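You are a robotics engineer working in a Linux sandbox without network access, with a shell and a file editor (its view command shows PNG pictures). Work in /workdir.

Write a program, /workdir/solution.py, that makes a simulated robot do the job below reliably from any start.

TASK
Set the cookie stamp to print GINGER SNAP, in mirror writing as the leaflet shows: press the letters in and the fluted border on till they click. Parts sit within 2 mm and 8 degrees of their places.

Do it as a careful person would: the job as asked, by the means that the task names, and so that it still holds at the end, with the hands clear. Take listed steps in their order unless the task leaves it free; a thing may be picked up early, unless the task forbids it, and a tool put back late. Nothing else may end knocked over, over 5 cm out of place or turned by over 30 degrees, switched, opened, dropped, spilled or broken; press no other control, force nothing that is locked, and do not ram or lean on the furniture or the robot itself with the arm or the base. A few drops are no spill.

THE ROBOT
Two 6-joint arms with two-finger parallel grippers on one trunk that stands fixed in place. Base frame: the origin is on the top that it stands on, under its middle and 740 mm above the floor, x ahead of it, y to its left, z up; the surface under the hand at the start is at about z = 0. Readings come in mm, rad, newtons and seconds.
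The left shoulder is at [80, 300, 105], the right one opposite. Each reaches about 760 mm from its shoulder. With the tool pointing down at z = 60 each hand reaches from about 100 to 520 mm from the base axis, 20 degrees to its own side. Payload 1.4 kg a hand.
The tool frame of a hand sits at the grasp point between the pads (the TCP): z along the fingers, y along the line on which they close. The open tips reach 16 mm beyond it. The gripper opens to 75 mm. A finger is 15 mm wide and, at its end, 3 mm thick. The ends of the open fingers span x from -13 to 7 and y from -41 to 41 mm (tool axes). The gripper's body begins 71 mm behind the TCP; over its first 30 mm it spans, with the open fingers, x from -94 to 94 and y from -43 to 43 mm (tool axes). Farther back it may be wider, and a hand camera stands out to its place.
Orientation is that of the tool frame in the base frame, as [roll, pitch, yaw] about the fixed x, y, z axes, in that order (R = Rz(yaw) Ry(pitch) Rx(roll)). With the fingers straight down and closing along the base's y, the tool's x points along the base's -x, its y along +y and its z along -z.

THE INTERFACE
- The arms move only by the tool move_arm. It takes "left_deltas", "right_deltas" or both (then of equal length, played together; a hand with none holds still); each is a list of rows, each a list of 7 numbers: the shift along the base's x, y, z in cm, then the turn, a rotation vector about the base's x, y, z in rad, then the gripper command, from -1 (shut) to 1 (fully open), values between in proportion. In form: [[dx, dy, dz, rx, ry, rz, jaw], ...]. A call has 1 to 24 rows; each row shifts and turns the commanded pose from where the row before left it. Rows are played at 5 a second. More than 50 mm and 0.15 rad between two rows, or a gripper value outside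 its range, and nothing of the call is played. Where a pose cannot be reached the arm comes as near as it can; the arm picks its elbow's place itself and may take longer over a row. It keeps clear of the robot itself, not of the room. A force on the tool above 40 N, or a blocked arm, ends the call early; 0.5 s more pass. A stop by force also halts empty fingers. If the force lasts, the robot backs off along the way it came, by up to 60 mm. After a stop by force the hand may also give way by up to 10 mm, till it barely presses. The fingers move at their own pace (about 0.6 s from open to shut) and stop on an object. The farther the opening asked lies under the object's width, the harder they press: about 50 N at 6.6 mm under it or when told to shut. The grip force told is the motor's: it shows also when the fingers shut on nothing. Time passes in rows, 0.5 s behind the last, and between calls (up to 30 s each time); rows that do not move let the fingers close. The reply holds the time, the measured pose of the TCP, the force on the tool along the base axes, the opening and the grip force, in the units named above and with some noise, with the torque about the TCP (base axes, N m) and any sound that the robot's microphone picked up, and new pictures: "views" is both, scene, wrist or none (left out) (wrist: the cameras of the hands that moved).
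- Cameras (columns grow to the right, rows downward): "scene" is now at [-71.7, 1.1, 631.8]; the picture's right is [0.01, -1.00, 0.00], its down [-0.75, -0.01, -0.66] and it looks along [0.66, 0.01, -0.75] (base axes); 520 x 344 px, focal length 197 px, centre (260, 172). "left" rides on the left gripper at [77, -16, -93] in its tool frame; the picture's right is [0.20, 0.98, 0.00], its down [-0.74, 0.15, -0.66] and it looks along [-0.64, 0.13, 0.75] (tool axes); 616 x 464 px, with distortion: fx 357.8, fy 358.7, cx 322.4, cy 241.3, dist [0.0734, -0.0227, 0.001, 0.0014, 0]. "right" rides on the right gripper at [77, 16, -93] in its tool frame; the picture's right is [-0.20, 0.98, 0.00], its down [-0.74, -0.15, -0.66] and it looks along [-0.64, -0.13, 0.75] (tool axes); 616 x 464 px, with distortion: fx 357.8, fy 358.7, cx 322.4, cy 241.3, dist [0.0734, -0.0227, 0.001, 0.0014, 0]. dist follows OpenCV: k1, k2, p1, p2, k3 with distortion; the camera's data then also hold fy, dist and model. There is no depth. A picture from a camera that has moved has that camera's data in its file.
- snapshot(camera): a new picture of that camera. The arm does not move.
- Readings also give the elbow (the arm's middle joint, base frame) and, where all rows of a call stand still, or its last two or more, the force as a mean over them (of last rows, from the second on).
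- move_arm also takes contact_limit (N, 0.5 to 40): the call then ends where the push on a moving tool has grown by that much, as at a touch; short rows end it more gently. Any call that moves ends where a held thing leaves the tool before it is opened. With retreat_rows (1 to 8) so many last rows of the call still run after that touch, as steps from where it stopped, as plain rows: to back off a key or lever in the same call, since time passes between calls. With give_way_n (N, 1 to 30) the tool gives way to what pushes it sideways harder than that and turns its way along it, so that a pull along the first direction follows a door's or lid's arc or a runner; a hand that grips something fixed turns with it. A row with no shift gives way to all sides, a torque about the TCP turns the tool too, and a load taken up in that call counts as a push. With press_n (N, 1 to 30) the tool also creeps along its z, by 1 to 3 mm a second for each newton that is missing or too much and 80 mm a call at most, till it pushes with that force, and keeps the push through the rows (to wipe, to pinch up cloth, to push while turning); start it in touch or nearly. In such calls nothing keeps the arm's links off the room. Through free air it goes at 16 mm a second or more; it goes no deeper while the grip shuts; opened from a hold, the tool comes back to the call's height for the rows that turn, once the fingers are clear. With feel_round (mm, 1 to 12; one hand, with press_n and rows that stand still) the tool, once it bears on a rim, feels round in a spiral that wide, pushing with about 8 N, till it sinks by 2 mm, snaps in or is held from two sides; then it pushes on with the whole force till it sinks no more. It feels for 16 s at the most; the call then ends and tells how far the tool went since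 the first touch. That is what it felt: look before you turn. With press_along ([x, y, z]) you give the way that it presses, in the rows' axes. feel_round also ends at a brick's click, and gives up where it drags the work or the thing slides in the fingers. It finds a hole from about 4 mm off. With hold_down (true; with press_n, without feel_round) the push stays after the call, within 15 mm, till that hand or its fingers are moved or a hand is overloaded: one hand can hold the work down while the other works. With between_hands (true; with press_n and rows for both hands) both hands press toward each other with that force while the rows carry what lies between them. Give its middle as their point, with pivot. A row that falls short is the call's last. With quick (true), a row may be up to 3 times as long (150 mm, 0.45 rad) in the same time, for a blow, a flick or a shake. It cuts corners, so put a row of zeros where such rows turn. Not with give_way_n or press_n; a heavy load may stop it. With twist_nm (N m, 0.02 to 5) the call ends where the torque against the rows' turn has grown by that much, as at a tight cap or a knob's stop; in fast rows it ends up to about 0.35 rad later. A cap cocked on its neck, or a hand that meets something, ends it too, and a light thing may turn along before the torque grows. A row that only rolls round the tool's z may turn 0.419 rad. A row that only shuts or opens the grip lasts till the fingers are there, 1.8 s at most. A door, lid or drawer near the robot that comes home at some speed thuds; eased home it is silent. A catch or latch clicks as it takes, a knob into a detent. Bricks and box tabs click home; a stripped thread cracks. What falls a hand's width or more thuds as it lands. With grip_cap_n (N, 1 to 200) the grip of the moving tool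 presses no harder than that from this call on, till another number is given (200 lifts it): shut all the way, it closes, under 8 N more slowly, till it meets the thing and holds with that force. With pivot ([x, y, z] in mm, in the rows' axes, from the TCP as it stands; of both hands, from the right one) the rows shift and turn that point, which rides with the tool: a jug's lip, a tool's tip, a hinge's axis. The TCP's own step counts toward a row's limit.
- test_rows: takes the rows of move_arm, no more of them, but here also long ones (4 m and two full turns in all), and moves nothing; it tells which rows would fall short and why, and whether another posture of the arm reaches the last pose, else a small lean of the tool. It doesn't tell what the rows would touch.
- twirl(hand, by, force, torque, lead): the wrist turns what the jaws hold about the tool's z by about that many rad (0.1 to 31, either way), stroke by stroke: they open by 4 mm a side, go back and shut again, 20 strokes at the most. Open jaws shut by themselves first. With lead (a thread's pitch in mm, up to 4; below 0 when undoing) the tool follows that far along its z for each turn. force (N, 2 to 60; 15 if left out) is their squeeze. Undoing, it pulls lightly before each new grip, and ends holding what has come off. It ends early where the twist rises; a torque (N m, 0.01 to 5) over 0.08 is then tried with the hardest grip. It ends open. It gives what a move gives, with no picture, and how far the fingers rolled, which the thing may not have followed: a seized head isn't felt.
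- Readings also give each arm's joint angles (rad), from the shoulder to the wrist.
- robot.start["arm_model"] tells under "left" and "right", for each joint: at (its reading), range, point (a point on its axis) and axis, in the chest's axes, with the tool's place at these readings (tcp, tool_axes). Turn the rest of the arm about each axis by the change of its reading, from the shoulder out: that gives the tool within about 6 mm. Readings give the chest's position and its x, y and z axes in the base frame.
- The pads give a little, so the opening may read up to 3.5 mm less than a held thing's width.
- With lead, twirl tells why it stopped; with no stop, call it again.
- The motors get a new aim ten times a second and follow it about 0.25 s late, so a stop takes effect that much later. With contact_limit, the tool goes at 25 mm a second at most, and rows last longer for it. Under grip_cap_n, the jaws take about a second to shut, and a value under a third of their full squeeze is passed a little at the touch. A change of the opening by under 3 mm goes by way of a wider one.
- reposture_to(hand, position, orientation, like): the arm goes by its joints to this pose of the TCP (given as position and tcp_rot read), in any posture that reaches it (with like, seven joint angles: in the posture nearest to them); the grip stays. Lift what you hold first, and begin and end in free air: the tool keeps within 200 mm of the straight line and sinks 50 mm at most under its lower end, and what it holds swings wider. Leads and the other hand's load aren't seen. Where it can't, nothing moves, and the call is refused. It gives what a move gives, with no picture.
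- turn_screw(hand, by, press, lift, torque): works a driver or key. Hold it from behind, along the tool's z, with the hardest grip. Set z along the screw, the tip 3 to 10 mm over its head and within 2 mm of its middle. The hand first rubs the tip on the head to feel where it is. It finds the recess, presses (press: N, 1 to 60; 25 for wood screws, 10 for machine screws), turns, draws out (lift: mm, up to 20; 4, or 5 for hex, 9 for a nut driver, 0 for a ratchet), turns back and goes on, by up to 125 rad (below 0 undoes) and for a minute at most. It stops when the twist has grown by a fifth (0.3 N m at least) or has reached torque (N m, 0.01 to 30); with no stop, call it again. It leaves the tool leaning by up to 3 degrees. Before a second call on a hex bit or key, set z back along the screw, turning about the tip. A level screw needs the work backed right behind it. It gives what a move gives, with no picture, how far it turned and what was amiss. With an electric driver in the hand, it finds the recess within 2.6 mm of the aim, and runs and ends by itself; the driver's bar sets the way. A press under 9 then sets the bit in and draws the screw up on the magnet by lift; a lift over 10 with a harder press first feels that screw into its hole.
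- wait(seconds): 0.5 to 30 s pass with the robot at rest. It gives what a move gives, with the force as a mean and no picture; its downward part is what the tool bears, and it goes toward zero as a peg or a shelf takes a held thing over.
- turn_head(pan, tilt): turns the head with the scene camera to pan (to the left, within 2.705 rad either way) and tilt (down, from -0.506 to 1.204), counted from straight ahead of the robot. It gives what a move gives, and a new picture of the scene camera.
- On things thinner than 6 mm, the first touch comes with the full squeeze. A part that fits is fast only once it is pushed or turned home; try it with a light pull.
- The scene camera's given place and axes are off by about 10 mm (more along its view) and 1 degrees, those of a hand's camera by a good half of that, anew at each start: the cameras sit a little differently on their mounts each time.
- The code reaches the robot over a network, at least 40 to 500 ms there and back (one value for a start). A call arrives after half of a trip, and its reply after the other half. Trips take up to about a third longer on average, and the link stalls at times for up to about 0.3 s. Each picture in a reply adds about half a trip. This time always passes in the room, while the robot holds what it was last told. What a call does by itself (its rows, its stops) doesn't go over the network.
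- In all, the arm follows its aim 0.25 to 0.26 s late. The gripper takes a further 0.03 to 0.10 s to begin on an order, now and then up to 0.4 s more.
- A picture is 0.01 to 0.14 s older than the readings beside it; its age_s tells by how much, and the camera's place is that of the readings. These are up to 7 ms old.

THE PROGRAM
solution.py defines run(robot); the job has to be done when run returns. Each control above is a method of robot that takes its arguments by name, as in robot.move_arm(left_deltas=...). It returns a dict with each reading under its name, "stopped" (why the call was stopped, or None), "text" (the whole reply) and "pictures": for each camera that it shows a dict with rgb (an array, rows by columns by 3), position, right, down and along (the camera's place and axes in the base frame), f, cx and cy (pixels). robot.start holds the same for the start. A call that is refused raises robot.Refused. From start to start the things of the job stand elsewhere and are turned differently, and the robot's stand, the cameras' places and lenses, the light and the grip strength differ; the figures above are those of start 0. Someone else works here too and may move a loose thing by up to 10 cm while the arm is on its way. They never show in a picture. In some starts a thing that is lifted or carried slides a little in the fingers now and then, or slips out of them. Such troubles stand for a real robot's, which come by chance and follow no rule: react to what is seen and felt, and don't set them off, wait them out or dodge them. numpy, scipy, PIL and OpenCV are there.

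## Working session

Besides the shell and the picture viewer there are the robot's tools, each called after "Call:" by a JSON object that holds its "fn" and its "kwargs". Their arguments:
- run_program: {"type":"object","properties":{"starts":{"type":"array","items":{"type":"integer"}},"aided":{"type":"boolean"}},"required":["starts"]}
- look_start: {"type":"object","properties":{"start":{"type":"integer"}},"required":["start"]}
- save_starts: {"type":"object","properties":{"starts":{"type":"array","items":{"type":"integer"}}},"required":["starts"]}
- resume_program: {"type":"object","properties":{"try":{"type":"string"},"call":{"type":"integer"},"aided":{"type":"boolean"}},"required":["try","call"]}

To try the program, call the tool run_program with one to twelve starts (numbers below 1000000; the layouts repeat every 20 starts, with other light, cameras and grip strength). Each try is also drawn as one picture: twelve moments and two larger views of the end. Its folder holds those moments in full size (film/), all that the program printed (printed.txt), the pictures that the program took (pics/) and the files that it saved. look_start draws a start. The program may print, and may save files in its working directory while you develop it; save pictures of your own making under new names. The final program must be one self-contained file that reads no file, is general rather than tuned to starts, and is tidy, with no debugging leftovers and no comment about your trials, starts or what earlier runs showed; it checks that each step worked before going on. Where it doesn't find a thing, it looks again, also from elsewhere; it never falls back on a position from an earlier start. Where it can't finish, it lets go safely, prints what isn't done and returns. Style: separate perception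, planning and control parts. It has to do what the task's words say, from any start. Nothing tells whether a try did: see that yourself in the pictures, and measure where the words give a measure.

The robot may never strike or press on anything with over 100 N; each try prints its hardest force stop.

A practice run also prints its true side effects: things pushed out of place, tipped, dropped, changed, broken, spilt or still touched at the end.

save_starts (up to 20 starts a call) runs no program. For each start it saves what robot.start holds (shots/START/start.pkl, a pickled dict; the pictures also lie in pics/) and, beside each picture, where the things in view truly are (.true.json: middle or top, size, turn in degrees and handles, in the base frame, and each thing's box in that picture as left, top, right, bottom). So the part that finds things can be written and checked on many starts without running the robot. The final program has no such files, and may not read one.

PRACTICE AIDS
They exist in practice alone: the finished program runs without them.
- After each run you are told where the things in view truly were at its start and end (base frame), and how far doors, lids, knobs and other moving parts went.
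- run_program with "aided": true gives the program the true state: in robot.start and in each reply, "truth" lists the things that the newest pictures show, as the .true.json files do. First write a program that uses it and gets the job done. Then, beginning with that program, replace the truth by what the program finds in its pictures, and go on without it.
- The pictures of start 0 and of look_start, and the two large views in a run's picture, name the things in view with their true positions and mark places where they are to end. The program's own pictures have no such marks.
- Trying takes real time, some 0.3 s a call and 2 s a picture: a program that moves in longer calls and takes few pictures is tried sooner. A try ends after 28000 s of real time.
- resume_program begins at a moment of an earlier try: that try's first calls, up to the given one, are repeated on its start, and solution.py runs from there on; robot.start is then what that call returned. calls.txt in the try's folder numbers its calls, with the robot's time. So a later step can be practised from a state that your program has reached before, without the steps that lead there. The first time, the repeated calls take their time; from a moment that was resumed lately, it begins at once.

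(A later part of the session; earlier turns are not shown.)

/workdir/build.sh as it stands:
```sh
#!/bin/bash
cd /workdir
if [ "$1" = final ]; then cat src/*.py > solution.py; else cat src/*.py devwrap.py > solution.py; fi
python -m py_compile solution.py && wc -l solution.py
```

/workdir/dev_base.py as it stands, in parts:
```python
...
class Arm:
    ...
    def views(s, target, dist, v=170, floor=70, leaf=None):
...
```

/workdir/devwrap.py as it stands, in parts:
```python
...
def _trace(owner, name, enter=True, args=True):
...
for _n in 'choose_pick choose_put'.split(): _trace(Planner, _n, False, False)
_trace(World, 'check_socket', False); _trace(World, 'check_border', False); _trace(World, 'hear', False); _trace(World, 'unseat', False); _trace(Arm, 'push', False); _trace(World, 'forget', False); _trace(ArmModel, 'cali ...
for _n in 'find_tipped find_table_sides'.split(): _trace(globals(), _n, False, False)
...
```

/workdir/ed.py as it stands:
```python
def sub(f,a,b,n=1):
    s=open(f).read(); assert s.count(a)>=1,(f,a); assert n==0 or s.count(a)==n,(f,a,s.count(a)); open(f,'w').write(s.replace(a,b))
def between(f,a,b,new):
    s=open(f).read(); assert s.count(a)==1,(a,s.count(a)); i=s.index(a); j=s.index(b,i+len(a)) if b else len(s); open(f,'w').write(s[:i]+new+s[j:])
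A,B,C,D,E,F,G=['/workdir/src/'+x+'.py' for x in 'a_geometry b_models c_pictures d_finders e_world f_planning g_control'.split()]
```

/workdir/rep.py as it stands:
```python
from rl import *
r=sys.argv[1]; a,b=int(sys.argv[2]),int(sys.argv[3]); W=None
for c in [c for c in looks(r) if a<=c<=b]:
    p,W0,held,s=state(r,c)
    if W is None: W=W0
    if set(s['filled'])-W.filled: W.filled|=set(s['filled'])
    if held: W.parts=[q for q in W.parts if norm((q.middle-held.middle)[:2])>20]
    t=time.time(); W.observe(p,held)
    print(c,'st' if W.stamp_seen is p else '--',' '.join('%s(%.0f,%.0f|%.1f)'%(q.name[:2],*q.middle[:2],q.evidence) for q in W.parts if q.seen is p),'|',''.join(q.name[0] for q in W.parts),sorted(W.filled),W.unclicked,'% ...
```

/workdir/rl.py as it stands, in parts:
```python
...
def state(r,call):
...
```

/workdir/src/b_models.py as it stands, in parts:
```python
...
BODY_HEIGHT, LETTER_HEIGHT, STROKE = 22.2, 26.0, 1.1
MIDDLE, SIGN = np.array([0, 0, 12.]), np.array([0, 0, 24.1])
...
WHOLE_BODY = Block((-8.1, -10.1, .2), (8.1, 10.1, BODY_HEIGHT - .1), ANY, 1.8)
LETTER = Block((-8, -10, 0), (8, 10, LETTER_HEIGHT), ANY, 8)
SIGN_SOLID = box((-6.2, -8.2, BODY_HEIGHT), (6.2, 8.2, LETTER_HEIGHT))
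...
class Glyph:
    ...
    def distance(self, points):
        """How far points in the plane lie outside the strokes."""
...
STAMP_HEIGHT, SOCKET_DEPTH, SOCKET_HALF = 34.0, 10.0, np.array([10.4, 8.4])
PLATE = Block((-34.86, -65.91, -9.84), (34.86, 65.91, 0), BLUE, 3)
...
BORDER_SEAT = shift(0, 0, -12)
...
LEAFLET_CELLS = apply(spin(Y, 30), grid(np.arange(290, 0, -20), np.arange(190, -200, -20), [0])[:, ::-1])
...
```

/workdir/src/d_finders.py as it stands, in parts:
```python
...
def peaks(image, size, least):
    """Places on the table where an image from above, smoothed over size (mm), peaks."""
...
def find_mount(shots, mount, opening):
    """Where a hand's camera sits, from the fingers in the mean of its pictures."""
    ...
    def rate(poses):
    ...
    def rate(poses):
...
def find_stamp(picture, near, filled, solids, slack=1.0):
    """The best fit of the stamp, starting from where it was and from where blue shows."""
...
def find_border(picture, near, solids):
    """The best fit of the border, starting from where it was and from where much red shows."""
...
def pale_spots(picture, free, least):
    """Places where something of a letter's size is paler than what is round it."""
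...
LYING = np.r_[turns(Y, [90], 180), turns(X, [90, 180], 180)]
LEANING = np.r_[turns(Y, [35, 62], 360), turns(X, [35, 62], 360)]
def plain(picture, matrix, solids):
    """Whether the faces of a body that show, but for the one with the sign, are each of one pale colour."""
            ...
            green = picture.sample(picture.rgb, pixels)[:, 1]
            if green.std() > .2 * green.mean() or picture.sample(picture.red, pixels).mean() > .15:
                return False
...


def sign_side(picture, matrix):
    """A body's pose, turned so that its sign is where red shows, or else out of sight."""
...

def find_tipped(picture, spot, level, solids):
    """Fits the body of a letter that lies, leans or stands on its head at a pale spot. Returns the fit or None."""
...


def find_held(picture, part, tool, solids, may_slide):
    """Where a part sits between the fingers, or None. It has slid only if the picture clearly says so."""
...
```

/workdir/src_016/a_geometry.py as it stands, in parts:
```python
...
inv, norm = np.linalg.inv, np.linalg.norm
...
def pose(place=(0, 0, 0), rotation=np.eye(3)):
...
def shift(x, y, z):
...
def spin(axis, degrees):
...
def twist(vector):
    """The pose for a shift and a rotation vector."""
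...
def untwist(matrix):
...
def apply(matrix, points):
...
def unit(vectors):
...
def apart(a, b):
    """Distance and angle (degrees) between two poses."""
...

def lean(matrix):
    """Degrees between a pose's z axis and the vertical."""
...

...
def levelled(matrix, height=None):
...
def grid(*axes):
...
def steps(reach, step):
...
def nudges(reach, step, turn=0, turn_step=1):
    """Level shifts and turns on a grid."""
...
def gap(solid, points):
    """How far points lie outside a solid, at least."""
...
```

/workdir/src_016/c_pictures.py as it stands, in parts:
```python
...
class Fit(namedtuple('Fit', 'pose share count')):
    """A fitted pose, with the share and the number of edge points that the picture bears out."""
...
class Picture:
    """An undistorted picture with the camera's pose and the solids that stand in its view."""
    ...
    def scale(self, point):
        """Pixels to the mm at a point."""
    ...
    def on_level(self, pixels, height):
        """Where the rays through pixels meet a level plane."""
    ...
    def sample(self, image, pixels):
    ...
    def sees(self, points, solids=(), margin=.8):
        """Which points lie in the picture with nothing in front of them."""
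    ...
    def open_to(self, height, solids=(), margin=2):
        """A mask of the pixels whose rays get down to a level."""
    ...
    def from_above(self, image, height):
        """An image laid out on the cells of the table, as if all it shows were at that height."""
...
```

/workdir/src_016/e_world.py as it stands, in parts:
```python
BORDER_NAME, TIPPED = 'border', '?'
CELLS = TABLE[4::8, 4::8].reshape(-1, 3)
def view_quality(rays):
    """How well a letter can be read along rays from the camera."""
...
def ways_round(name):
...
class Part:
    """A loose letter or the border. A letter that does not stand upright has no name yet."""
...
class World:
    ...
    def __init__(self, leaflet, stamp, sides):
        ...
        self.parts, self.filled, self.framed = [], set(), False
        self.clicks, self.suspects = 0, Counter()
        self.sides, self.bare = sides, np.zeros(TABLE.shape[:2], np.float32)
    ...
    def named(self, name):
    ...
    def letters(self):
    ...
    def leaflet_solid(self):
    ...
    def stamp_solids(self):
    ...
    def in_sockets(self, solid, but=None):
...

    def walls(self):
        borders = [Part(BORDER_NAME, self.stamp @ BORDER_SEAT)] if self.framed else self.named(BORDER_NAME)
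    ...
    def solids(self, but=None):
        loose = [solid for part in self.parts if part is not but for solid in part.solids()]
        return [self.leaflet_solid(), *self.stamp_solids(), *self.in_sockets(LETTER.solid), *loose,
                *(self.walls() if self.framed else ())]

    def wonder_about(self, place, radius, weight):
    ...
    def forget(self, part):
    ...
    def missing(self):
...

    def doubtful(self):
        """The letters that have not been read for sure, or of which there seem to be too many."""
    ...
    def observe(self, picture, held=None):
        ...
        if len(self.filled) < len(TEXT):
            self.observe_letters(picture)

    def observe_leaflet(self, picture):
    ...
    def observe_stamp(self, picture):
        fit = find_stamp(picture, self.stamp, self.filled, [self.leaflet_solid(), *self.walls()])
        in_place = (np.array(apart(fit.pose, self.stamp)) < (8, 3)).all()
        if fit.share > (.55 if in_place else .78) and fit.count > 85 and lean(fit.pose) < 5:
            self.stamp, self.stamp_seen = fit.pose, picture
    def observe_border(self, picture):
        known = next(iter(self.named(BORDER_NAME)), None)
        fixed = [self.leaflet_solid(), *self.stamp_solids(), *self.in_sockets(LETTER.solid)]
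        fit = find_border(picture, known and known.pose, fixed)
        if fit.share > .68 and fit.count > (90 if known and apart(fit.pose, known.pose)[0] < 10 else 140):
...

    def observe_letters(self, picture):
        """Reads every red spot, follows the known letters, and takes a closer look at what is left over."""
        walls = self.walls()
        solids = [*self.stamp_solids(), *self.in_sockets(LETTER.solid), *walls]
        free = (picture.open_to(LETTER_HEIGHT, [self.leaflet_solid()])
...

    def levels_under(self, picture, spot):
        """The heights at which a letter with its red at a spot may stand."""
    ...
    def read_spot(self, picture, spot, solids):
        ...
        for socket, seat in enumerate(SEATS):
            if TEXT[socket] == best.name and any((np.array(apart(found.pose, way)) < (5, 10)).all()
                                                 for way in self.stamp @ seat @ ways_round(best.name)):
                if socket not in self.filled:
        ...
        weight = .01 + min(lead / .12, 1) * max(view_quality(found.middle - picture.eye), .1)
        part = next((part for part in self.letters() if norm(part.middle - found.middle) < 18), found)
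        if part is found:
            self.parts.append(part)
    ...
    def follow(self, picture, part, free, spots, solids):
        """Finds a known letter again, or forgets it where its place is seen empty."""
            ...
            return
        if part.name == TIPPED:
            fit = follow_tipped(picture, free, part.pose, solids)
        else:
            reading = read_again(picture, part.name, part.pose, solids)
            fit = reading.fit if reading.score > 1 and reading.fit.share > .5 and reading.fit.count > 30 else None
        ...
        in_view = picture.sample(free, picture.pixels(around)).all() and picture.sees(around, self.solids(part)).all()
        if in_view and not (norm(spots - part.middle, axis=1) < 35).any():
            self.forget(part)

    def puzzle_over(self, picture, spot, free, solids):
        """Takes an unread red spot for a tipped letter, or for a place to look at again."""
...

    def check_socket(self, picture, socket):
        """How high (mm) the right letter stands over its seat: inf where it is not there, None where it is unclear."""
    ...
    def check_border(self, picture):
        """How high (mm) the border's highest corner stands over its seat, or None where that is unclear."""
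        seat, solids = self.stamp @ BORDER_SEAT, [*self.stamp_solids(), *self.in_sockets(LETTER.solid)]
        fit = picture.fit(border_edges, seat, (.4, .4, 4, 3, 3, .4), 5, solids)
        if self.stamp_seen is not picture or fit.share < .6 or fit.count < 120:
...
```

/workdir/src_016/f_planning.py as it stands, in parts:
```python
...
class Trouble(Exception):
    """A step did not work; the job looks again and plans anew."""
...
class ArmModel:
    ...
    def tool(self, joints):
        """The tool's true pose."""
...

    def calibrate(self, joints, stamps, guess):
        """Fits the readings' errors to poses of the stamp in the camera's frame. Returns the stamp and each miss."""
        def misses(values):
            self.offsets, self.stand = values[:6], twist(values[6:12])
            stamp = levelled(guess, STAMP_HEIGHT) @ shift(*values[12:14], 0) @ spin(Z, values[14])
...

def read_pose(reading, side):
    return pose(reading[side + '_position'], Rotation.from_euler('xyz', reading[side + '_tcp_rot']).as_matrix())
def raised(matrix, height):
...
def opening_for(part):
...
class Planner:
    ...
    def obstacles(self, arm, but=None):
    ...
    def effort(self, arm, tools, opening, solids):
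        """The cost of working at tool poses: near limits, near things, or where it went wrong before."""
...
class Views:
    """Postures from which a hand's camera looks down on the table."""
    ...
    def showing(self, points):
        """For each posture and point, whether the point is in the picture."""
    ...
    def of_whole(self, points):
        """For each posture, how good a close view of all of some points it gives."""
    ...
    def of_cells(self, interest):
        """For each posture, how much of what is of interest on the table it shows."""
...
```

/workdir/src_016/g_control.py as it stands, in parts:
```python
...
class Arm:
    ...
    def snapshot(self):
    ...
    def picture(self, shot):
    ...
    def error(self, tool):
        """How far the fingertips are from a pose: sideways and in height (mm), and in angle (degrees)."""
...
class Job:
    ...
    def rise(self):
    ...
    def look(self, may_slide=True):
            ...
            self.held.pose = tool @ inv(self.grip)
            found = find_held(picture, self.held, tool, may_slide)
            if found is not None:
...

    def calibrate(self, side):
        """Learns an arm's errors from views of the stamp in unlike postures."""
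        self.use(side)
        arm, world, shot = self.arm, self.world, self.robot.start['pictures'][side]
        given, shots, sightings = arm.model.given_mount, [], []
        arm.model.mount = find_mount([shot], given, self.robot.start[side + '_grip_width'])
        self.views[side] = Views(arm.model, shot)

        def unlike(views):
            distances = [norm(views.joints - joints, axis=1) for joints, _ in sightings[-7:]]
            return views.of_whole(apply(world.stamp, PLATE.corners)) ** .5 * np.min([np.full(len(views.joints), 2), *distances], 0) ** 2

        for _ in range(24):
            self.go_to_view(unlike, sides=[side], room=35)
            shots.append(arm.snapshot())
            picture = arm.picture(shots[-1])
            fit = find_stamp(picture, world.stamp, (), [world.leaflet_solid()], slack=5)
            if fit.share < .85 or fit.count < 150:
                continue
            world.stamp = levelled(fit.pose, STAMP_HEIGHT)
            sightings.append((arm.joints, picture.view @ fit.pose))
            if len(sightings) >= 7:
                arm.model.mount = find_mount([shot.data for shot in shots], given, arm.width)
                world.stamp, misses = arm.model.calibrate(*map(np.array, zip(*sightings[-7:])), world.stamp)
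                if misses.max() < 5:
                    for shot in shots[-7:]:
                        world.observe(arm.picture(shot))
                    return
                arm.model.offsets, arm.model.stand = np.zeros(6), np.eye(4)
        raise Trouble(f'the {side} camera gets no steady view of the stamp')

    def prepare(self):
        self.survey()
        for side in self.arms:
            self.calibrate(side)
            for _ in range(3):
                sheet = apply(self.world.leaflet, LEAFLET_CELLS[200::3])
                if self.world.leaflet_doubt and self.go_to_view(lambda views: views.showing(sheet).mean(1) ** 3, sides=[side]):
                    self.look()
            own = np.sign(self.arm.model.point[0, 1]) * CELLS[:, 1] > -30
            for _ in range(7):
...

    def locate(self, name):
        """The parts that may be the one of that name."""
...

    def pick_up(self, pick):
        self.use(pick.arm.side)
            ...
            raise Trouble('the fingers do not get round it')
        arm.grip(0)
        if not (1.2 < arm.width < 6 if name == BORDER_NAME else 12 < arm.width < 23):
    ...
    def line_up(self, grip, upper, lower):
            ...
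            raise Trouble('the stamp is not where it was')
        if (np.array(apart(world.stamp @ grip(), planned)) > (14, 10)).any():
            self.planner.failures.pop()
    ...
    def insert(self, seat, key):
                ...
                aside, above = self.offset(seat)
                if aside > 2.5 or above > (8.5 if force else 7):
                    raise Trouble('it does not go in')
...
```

View /workdir/tmp/a.png

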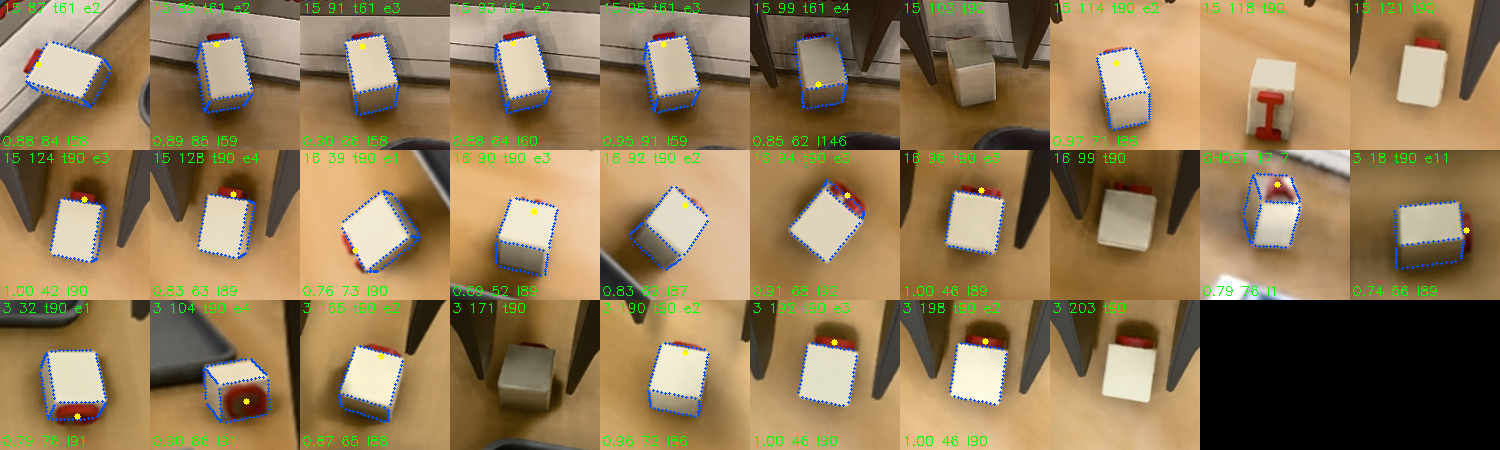

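```bash
cd /workdir; cat > tr2.py <<'E'
from tp import *
import lib
_plain=plain
def dbg(picture,matrix,solids):
    out=[]
    for face, plane in enumerate(WHOLE_BODY.solid):
        points = MIDDLE + grid(steps(5, 1), steps(7, 1), steps(7, 1)); points = apply(matrix, points - np.outer(gap(plane[None], points), plane[:3]))
        pixels = picture.pixels(points[picture.sees(points, solids)]); slant = unit(picture.eye - points.mean(0)) @ matrix[:3, :3] @ plane[:3]
        if face!=2 and slant>.3 and len(pixels)>500:
            g=picture.sample(picture.rgb, pixels)[:, 1]; out.append('f%d sd%.2f r%.2f w%.2f'%(face,g.std()/g.mean(),picture.sample(picture.red, pixels).mean(),picture.sample(picture.warmth, pixels).mean()))
    return out
_fit=Picture.fit; last=[]
def fit(s,*a,**k): f=_fit(s,*a,**k); last.append(f); return f
Picture.fit=fit
for r,cs in [('016_start15',(99,103,118,121)),('016_start16',(87,90,99)),('016_start3',(18,171,177,203))]:
    T={c:(m,t) for c,m,t in tipped(r)}
    for c in cs:
        p=state(r,c)[0]; m,t=T[c]; sp=[q for q in pale_spots(p,p.open_to(0),.27) if norm(q-m)<25]
        if not sp: print(c,'no spot'); continue
        last.clear(); f=find_tipped(p,sp[0],2,()); g=last[-1]
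        print(r[9:],c,bool(f),'%.2f %d l%.0f'%(g.share,g.count,lean(g.pose)),p.sees(apply(g.pose,LETTER.corners)).mean(),dbg(p,g.pose,()),['%.2f/%d/l%.0f'%(x.share,x.count,lean(x.pose)) for x in sorted(last[:-1],key=lambda x:-x.merit)[:3]])
E
python tr2.py
```

```text
15 99 True 0.85 62 l146 1.0 ['f1 sd0.12 r0.00 w0.30', 'f5 sd0.08 r0.00 w0.11'] ['0.90/66/l34', '0.75/55/l53', '0.73/53/l57']
15 103 False 0.73 53 l89 1.0 ['f1 sd0.09 r0.00 w0.15', 'f5 sd0.24 r0.00 w0.22'] ['0.77/56/l179', '0.70/51/l90', '0.68/50/l89']
15 118 False 0.61 46 l92 1.0 ['f3 sd0.06 r0.00 w0.08'] ['0.63/47/l91', '0.63/46/l63', '0.61/46/l91']
15 121 True 0.85 62 l76 1.0 ['f4 sd0.00 r0.00 w0.08'] ['0.73/53/l18', '0.70/51/l50', '0.66/48/l43']
16 87 True 1.00 46 l89 1.0 ['f3 sd0.01 r0.00 w0.12'] ['1.00/46/l89', '1.00/46/l89', '1.00/46/l89']
16 90 True 0.69 52 l89 1.0 ['f3 sd0.00 r0.00 w0.06', 'f5 sd0.13 r0.00 w0.14'] ['0.71/53/l89', '0.69/52/l89', '0.62/45/l39']
16 99 False 0.64 48 l113 1.0 ['f3 sd0.11 r0.00 w0.12'] ['0.75/56/l69', '0.83/38/l90', '0.80/37/l90']
3 18 True 0.74 56 l89 1.0 ['f0 sd0.15 r0.00 w0.34', 'f4 sd0.02 r0.00 w0.09'] ['0.92/69/l16', '0.92/69/l16', '0.92/69/l16']
3 171 False 0.88 66 l90 1.0 ['f3 sd0.14 r0.00 w0.15', 'f5 sd0.24 r0.00 w0.40'] ['0.89/67/l90', '0.88/66/l90', '0.80/37/l67']
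177 no spot
3 203 False 0.39 30 l95 1.0 ['f3 sd0.18 r0.00 w0.09'] ['0.69/47/l68', '0.72/33/l89', '0.55/40/l41']
```

```bash
cd /workdir; python - <<'E'
from ed import *
sub(D,"green.std() > .2 * green.mean()","green.std() > .3 * green.mean()")
between(D,"def find_tipped(","def find_held(",'''def fit_body(picture, start, level, tilt, solids):
    """Fits a letter's bare body, and slides it along the line of sight till it rests on a level."""
    fit = picture.fit(tipped_edges, start, (4, 4, 2, tilt, tilt, 10), 2, solids)
    ray, lowest = apply(fit.pose, MIDDLE) - picture.eye, apply(fit.pose, LETTER.corners)[:, 2].min()
    whole = picture.sees(apply(fit.pose, LETTER.corners)).mean() > .7
    sound = whole and fit.count > 35 and plain(picture, fit.pose, solids)
    return Fit(pose(ray * (level - lowest) / ray[2]) @ fit.pose, fit.share * sound, fit.count)


def find_tipped(picture, spot, level, solids):
    """The best fit of a letter that lies, leans or stands on its head at a pale spot."""
    fits, shifts = [], nudges(10.5, 1.5)
    for turned, tilt, favour in ((LYING, 1, 1), (LEANING, 12, .8)):
        heights = level - apply(turned, LETTER.corners - MIDDLE)[..., 2].min(1)
        starts = pose(picture.on_level(picture.pixels(spot), heights[:, None])) @ turned @ pose(-MIDDLE)
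        ratings = np.array([picture.rate(tipped_edges, start, shifts @ start, solids) for start in starts])
        for index in np.argsort(-ratings.max(1))[:10]:
            start = shifts[ratings[index].argmax()] @ starts[index]
            fit = picture.fit(tipped_edges, start, (4, 4, 2, tilt, tilt, 10), 2, solids)
            fits.append((fit.merit * favour, fit))
        best = max(fits, key=lambda fit: fit[0])[1]
        if not .55 < best.share < .9:
            break
    return fit_body(picture, sign_side(picture, best.pose), level, 1, solids)


def follow_tipped(picture, near, solids):
    """The best fit of a tipped letter near its last place."""
    middle = pose(apply(near, MIDDLE))
    poses = middle @ nudges(15, 1.5, 8, 4) @ inv(middle) @ near
    start = poses[picture.rate(tipped_edges, near, poses, solids).argmax()]
    tilt = 1 if abs(lean(near) - 90) < 6 else 8
    return fit_body(picture, start, apply(near, LETTER.corners)[:, 2].min(), tilt, solids)


''')

sub(E,"self.clicks, self.suspects = 0, Counter()","self.clicks, self.suspects, self.puzzles = 0, Counter(), Counter()")
sub(E,"    def doubtful(self):",'''    def lacking(self, held):
        """Whether any letter is neither set, nor held, nor known to be somewhere."""
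        known = Counter(part.name for part in self.parts + [held] if part)
        return (Counter(self.missing()) - known).total() > known[TIPPED]

    def doubtful(self):''')
sub(E,"            self.observe_letters(picture)\n","            self.observe_letters(picture, held)\n")
between(E,"    def observe_letters(self, picture):","    def levels_under",'''    def observe_letters(self, picture, held):
        """Reads every red spot, follows the known letters and, if any is lacking, looks into what is left over."""
        walls = self.walls()
        solids = [*self.stamp_solids(), *self.in_sockets(LETTER.solid), *walls]
        free = (picture.open_to(LETTER_HEIGHT, [self.leaflet_solid()])
                * picture.open_to(0, walls + self.in_sockets(SIGN_SOLID), 3))
        spots = peaks(picture.from_above(picture.red * free, LETTER_HEIGHT), 20, .04) + Z * LETTER_HEIGHT
        near = spots[norm(spots - picture.eye, axis=1) < 420][:14]
        unread = [spot for spot in near if not self.read_spot(picture, spot, solids)]
        for part in self.letters():
            if part.seen is not picture and picture.distance(part.middle) < 300:
                self.follow(picture, part, free, spots, solids)
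        if self.lacking(held):
            unread += self.observe_tipped(picture, solids)
            for spot in unread:
                self.puzzle_over(picture, spot)

''')
sub(E,"""        part = next((part for part in self.letters() if norm(part.middle - found.middle) < 18), found)
""","""        namesakes = self.named(best.name) if len(self.named(best.name)) >= self.missing().count(best.name) else []
        same = [part for part in self.letters() if norm(part.middle - found.middle) < (
            40 if part in namesakes and part.seen is not picture else 18)]
        part = min(same, key=lambda part: norm(part.middle - found.middle), default=found)
""")
sub(E,"            fit = follow_tipped(picture, free, part.pose, solids)\n","            fit = follow_tipped(picture, part.pose, solids)\n            fit = fit if fit.share > .66 else None\n")
sub(E,"        if in_view and not (norm(spots - part.middle, axis=1) < 35).any():\n            self.forget(part)",
"""        if part.name == TIPPED:
            spots = pale_spots(picture, free, .2)
        if in_view and not (norm(spots - part.middle, axis=1) < 35).any():
            self.forget(part)""")
between(E,"    def puzzle_over(","    def check_socket",'''    def observe_tipped(self, picture, solids):
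        """Fits a letter's body to pale spots that nothing known accounts for. Returns those where none fits."""
        foot, plate = self.stamp_solids()
        known = [solid for part in self.letters() if part.seen is picture for solid in part.solids()]
        free = (picture.open_to(16, [self.leaflet_solid()], -10) * picture.open_to(0, solids[2:] + known, 3)
                * np.maximum(picture.open_to(0, [foot], 3), 1 - picture.open_to(0, [plate], -2)))
        unexplained = []
        for spot in [spot for spot in pale_spots(picture, free, .27) if gap(self.leaflet_solid(), spot) > 0][:3]:
            fits = [find_tipped(picture, spot, level, solids) for level in self.levels_under(picture, spot)]
            fit = max(fits, key=lambda fit: fit.merit, default=Fit(None, 0, 0))
            if fit.share < .72 or lean(fit.pose) < 12 or view_quality(spot - picture.eye) < .6:
                unexplained.append(spot)
                continue
            found = Part(TIPPED, fit.pose)
            self.parts = [part for part in self.parts if part.name == BORDER_NAME or part.seen is picture
                          or norm(part.middle - found.middle) > 22] + [found]
            found.seen = picture
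        return unexplained

    def puzzle_over(self, picture, spot):
        """Marks a spot that was not made out for another look, with less hope each time."""
        offsets = [norm(picture.pixels(part.middle) - picture.pixels(spot)) for part in self.letters()]
        if min(offsets, default=np.inf) > 25 * picture.scale(spot) and self.levels_under(picture, spot):
            place = tuple(spot[:2] // 40)
            self.wonder_about(spot, 15, 5 * .4 ** self.puzzles[place])
            self.puzzles[place] += view_quality(spot - picture.eye)

''')

between(F,"    def calibrate(self, joints, stamps, guess):","def read_pose",'''    def calibrate(self, joints, stamps, guess, doubt):
        """Fits the readings' errors to poses of the stamp in the camera's frame.

        doubt tells how far (mm) the stamp may be from the guess. Returns the stamp and the worst miss.
        """
        def misses(values):
            self.offsets, self.stand = values[:6], twist(values[6:12])
            stamp = levelled(guess, STAMP_HEIGHT) @ shift(*values[12:14], 0) @ spin(Z, values[14])
            return stamp, untwist(inv(stamp) @ self.tool(joints) @ self.mount @ stamps) / np.repeat([1, .007], 3)

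        spread = np.repeat([.05, 5, .01, doubt], [6, 3, 3, 3])
        best = least_squares(lambda values: np.r_[misses(values)[1].ravel(), values / spread], np.zeros(15),
                             x_scale=spread, loss='soft_l1')
        stamp, errors = misses(best.x)
        return stamp, norm(errors, axis=1).max()


''')

sub(G,"found = find_held(picture, self.held, tool, may_slide)","found = find_held(picture, self.held, tool, self.world.on_stamp(), may_slide)")
sub(E,"    def walls(self):",'''    def on_stamp(self):
        """The stamp with the letters in it."""
        return self.stamp_solids() + self.in_sockets(LETTER.solid)

    def walls(self):''')
sub(E,"return [self.leaflet_solid(), *self.stamp_solids(), *self.in_sockets(LETTER.solid), *loose,\n                *(self.walls() if self.framed else ())]","return [self.leaflet_solid(), *self.on_stamp(), *loose, *(self.walls() if self.framed else ())]")
sub(E,"""        fixed = [self.leaflet_solid(), *self.stamp_solids(), *self.in_sockets(LETTER.solid)]
        fit = find_border(picture, known and known.pose, fixed)""","""        fit = find_border(picture, known and known.pose, [self.leaflet_solid(), *self.on_stamp()])""")
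sub(E,"solids = [*self.stamp_solids(), *self.in_sockets(LETTER.solid), *walls]","solids = self.on_stamp() + walls")
sub(E,"""        seat, solids = self.stamp @ BORDER_SEAT, [*self.stamp_solids(), *self.in_sockets(LETTER.solid)]
        fit = picture.fit(border_edges, seat, (.4, .4, 4, 3, 3, .4), 5, solids)""","""        seat = self.stamp @ BORDER_SEAT
        fit = picture.fit(border_edges, seat, (.4, .4, 4, 3, 3, .4), 5, self.on_stamp())""")

between(G,"    def calibrate(self, side):","    def locate(",'''    def calibrate(self, side):
        """Learns an arm's errors from views of the stamp in unlike postures. Returns those views and the stamp's pose."""
        self.use(side)
        arm, world, first = self.arm, self.world, self.robot.start['pictures'][side]
        given, shots, sightings = arm.model.given_mount, [], []
        arm.model.mount = find_mount([first], given, self.robot.start[side + '_grip_width'])
        self.views[side] = Views(arm.model, first)

        def unlike(views):
            distances = [norm(views.joints - shot.joints, axis=1) for shot, _ in sightings]
            novelty = np.min([np.full(len(views.joints), 2), *distances], 0)
            return views.of_whole(apply(world.stamp, PLATE.corners)) ** .5 * novelty ** 2

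        for _ in range(24):
            self.go_to_view(unlike, sides=[side], room=35)
            shots.append(arm.snapshot())
            picture = arm.picture(shots[-1])
            fit = find_stamp(picture, world.stamp, (), [world.leaflet_solid()], slack=5)
            if fit.share < .85 or fit.count < 150:
                continue
            world.stamp = levelled(fit.pose, STAMP_HEIGHT)
            sightings = sightings[-6:] + [(shots[-1], picture.view @ fit.pose)]
            if len(sightings) == 7:
                arm.model.mount = find_mount([shot.data for shot in shots], given, arm.width)
                world.stamp, miss = arm.model.calibrate(sightings, world.stamp, 200)
                if miss < 5:
                    return sightings, world.stamp
                arm.model.offsets, arm.model.stand = np.zeros(6), np.eye(4)
        raise Trouble(f'the {side} camera gets no steady view of the stamp')

    def prepare(self):
        """Brings both arms to agree on where the stamp is, then looks over the table."""
        self.survey()
        world, found = self.world, {arm: self.calibrate(side) for side, arm in self.arms.items()}
        first, second = (stamp for _, stamp in found.values())
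        middle, unmoved = first @ twist(untwist(inv(first) @ second) / 2), (np.array(apart(first, second)) < (45, 5)).all()
        for arm, (sightings, stamp) in found.items():
            if not unmoved or arm.model.calibrate(sightings, middle, .2)[1] > 6:
                arm.model.calibrate(sightings, stamp, 200)
        for arm, (sightings, _) in found.items():
            for shot, _ in sightings:
                world.observe(arm.picture(shot))
        for side, arm in reversed(self.arms.items()):
            for _ in range(3):
                sheet = apply(world.leaflet, LEAFLET_CELLS[200::3])
                if world.leaflet_doubt and self.go_to_view(lambda views: views.showing(sheet).mean(1) ** 3, 0, [side]):
                    self.look()
            own = np.sign(arm.model.point[0, 1]) * CELLS[:, 1] > -30
            for _ in range(7):
                if world.lacking(None) or not world.named(BORDER_NAME):
                    if self.go_to_view(lambda views: views.of_cells(world.interest * own), 8, [side]):
                        self.look()
        world.leaflet_doubt = min(world.leaflet_doubt, 8)

''')
sub(F,"def calibrate(self, joints, stamps, guess, doubt):\n        \"\"\"Fits the readings' errors to poses of the stamp in the camera's frame.","def calibrate(self, sightings, guess, doubt):\n        \"\"\"Fits the readings' errors to sightings: shots, each with the stamp's pose in the camera's frame.")
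sub(F,"        def misses(values):\n            self.offsets","        joints, stamps = np.array([shot.joints for shot, _ in sightings]), np.array([seen for _, seen in sightings])\n\n        def misses(values):\n            self.offsets")

between(G,"    def pick_up(self, pick):","        arm.grip(0)",'''    def hover_over(self, part, grip):
        """Gets the open hand over a part as it is seen from there."""
        model, name, failures = self.arm.model, part.name, self.planner.failures

        def cost():
            return self.planner.effort(model, part.pose @ grip, self.arm.opening, self.planner.obstacles(model, part))

        planned_cost = cost()
        for _ in range(3):
            planned = part.pose
            failures.append((model, planned @ grip))
            if self.hover(planned @ grip) is not part.seen:
                self.world.forget(part)
                raise Trouble('it is not where it was')
            failures.pop()
            if part.name != name or not cost() < planned_cost + 6:
                break
            if not moved(part.pose, planned):
                return
        raise Trouble('it lies otherwise than thought')

    def pick_up(self, pick):
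        self.use(pick.arm.side)
        arm, part, grip, name = self.arm, pick.part, pick.grip, pick.part.name
        self.rise()
        arm.opening = opening_for(part)
        self.hover_over(part, grip)
        planned = part.pose
        self.planner.failures.append((arm.model, planned @ grip))
        arm.settle(raised(planned @ grip, 20), (2, 4, 2.5))
        free = arm.settle(planned @ grip, (1.5, 1.5, 2), guarded=True)
        for _ in range(2):
            self.look()
            if part.name != name or part not in self.world.parts or moved(part.pose, planned):
                raise Trouble('it has moved')
            if not free or (arm.error(part.pose @ grip) < (2, 1.8, 3)).all():
                break
            free = arm.settle(part.pose @ grip, (1.2, 1.2, 2), guarded=True)
        if (arm.error(part.pose @ grip) > (5, 4.5, 8)).any():
            raise Trouble('the fingers do not get round it')
''')
sub(G,"if (np.array(apart(world.stamp @ grip(), planned)) > (14, 10)).any():","if moved(world.stamp @ grip(), planned, 14, 10):")
sub(A,"def lean(matrix):",'''def moved(a, b, distance=14, degrees=20):
    """Whether two poses are farther apart than this."""
    return (np.array(apart(a, b)) > (distance, degrees)).any()


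def lean(matrix):''')
sub(G,"middle, unmoved = first @ twist(untwist(inv(first) @ second) / 2), (np.array(apart(first, second)) < (45, 5)).all()","middle = first @ twist(untwist(inv(first) @ second) / 2)")
sub(G,"if not unmoved or arm","if moved(first, second, 45, 5) or arm")
sub(E,"in_place = (np.array(apart(fit.pose, self.stamp)) < (8, 3)).all()\n        if fit.share > (.55 if in_place else .78)","least = .78 if moved(fit.pose, self.stamp, 8, 3) else .55\n        if fit.share > least")
sub(E,"""any((np.array(apart(found.pose, way)) < (5, 10)).all()
                                                 for way in self.stamp @ seat @ ways_round(best.name)):""","""not all(
                    moved(found.pose, way, 5, 10) for way in self.stamp @ seat @ ways_round(best.name)):""")
sub(G,"if aside > 2.5 or above > (8.5 if force else 7):","if aside > 2.5 or above > (10.5 if key == BORDER_NAME else 8.5 if force else 7):")
sub('devwrap.py',"_trace(ArmModel, 'calibrate', False, False)","_trace(ArmModel, 'calibrate', False, False); _trace(Job, 'hover_over', True, False)")
sub('rep.py',",W.unclicked","")
E
./build.sh; grep -n "pale_beside\|fit_tipped" src/*.py; python rep.py 016_start16 87 99; python rep.py 016_start15 70 128;  python rep.py 016_start16 179 245
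```

```text
2188 solution.py
87 --  | bPESNA?RING [] 0.8
90 --  | bPESNA?RING [] 0.5
92 -- A(464,244|1.0) ?(526,171|0.0) | bPESNA?RING [] 0.8
94 -- P(240,-118|1.0) | bPESNA?RING [] 0.8
96 -- P(240,-118|1.0) | bPESNA?RING [] 0.7
99 --  | bPESNA?RING [] 0.8
71 st  | bERGNAPSAN? [] 1.2
75 st P(488,268|0.1) A(411,257|0.1) | bERGNAPSAN? [0] 1.0
77 -- bo(453,-257|0.0) N(401,-359|1.0) | bERGNAPSAN? [0] 1.1
79 -- bo(452,-258|0.0) | bERGNAPSAN? [0] 1.3
81 -- bo(453,-259|0.0) R(482,-157|0.7) N(401,-361|1.5) | bERGNAPSAN? [0] 1.6
83 -- bo(450,-258|0.0) N(401,-360|1.5) | bERGNAPSAN? [0] 1.4
85 -- bo(454,-255|0.0) N(402,-357|1.5) | bERGNAPSAN? [0] 1.3
87 -- bo(453,-255|0.0) R(482,-154|1.5) N(402,-359|1.5) | bERGNAPSAN? [0] 2.0
89 --  | bERGNAPSAN? [0] 0.8
91 --  | bERGNAPSAN? [0] 0.6
93 --  | bERGNAPSAN? [0] 0.4
95 --  | bERGNAPSAN? [0] 0.7
99 --  | bERGNAPSAN? [0] 0.6
103 --  | bERGNAPSAN? [0] 0.6
106 --  | bERGNAPSAN? [0] 0.6
108 --  | bERGNAPSAN? [0] 0.6
114 --  | bERGNAPSAN? [0] 0.8
118 --  | bERGNAPSAN? [0] 0.7
121 --  | bERGNAPSAN? [0] 0.5
124 --  | bERGNAPSAN? [0] 0.5
128 --  | bERGNAPSAN? [0] 0.6
179 -- bo(432,-471|0.0) | bPESNAR [0, 1, 2] 1.9
181 -- bo(432,-471|0.0) | bPESNAR [0, 1, 2] 2.5
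183 -- bo(434,-471|0.0) | bPESNAR [0, 1, 2] 1.9
185 -- bo(432,-473|0.0) | bPESNAR [0, 1, 2] 1.6
187 -- bo(434,-471|0.0) | bPESNAR [0, 1, 2] 1.2
189 -- bo(433,-472|0.0) | bPESNAR [0, 1, 2] 1.0
191 -- bo(432,-472|0.0) | bPESNAR [0, 1, 2] 1.8
193 -- bo(433,-471|0.0) | bPESNAR [0, 1, 2] 1.9
195 -- bo(433,-472|0.0) | bPESNAR [0, 1, 2] 1.6
197 -- bo(433,-472|0.0) | bPESNAR [0, 1, 2] 1.5
199 -- bo(434,-471|0.0) | bPESNAR [0, 1, 2] 1.7
201 --  | bPESNAR [0, 1, 2] 1.6
203 -- bo(432,-472|0.0) | bPESNAR [0, 1, 2] 1.6
205 -- bo(434,-470|0.0) | bPESNAR [0, 1, 2] 1.7
207 -- bo(433,-471|0.0) | bPESNAR [0, 1, 2] 1.2
209 -- bo(433,-470|0.0) | bPESNAR [0, 1, 2] 1.2
211 -- bo(435,-467|0.0) | bPESNAR [0, 1, 2] 2.2
213 -- bo(436,-469|0.0) | bPESNAR [0, 1, 2] 1.8
215 -- bo(433,-472|0.0) | bPESNAR [0, 1, 2] 2.0
217 -- bo(433,-471|0.0) | bPESNAR [0, 1, 2] 1.7
219 -- bo(433,-470|0.0) | bPESNAR [0, 1, 2] 1.6
221 -- bo(432,-472|0.0) | bPESNAR [0, 1, 2] 2.6
223 -- bo(432,-473|0.0) | bPESNAR [0, 1, 2] 1.6
225 -- bo(432,-471|0.0) | bPESNAR [0, 1, 2] 1.8
227 -- bo(435,-470|0.0) | bPESNAR [0, 1, 2] 1.3
229 -- bo(433,-470|0.0) | bPESNAR [0, 1, 2] 2.8
231 --  | bPESNAR [0, 1, 2] 1.5
233 -- bo(435,-470|0.0) | bPESNAR [0, 1, 2] 1.7
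235 --  | bPESNAR [0, 1, 2] 1.8
237 -- bo(432,-471|0.0) | bPESNAR [0, 1, 2] 1.9
239 -- bo(433,-470|0.0) | bPESNAR [0, 1, 2] 1.9
241 -- bo(433,-471|0.0) | bPESNAR [0, 1, 2] 2.7
243 --  | bPESNAR [0, 1, 2] 2.1
245 -- bo(433,-469|0.0) | bPESNAR [0, 1, 2] 2.0
```

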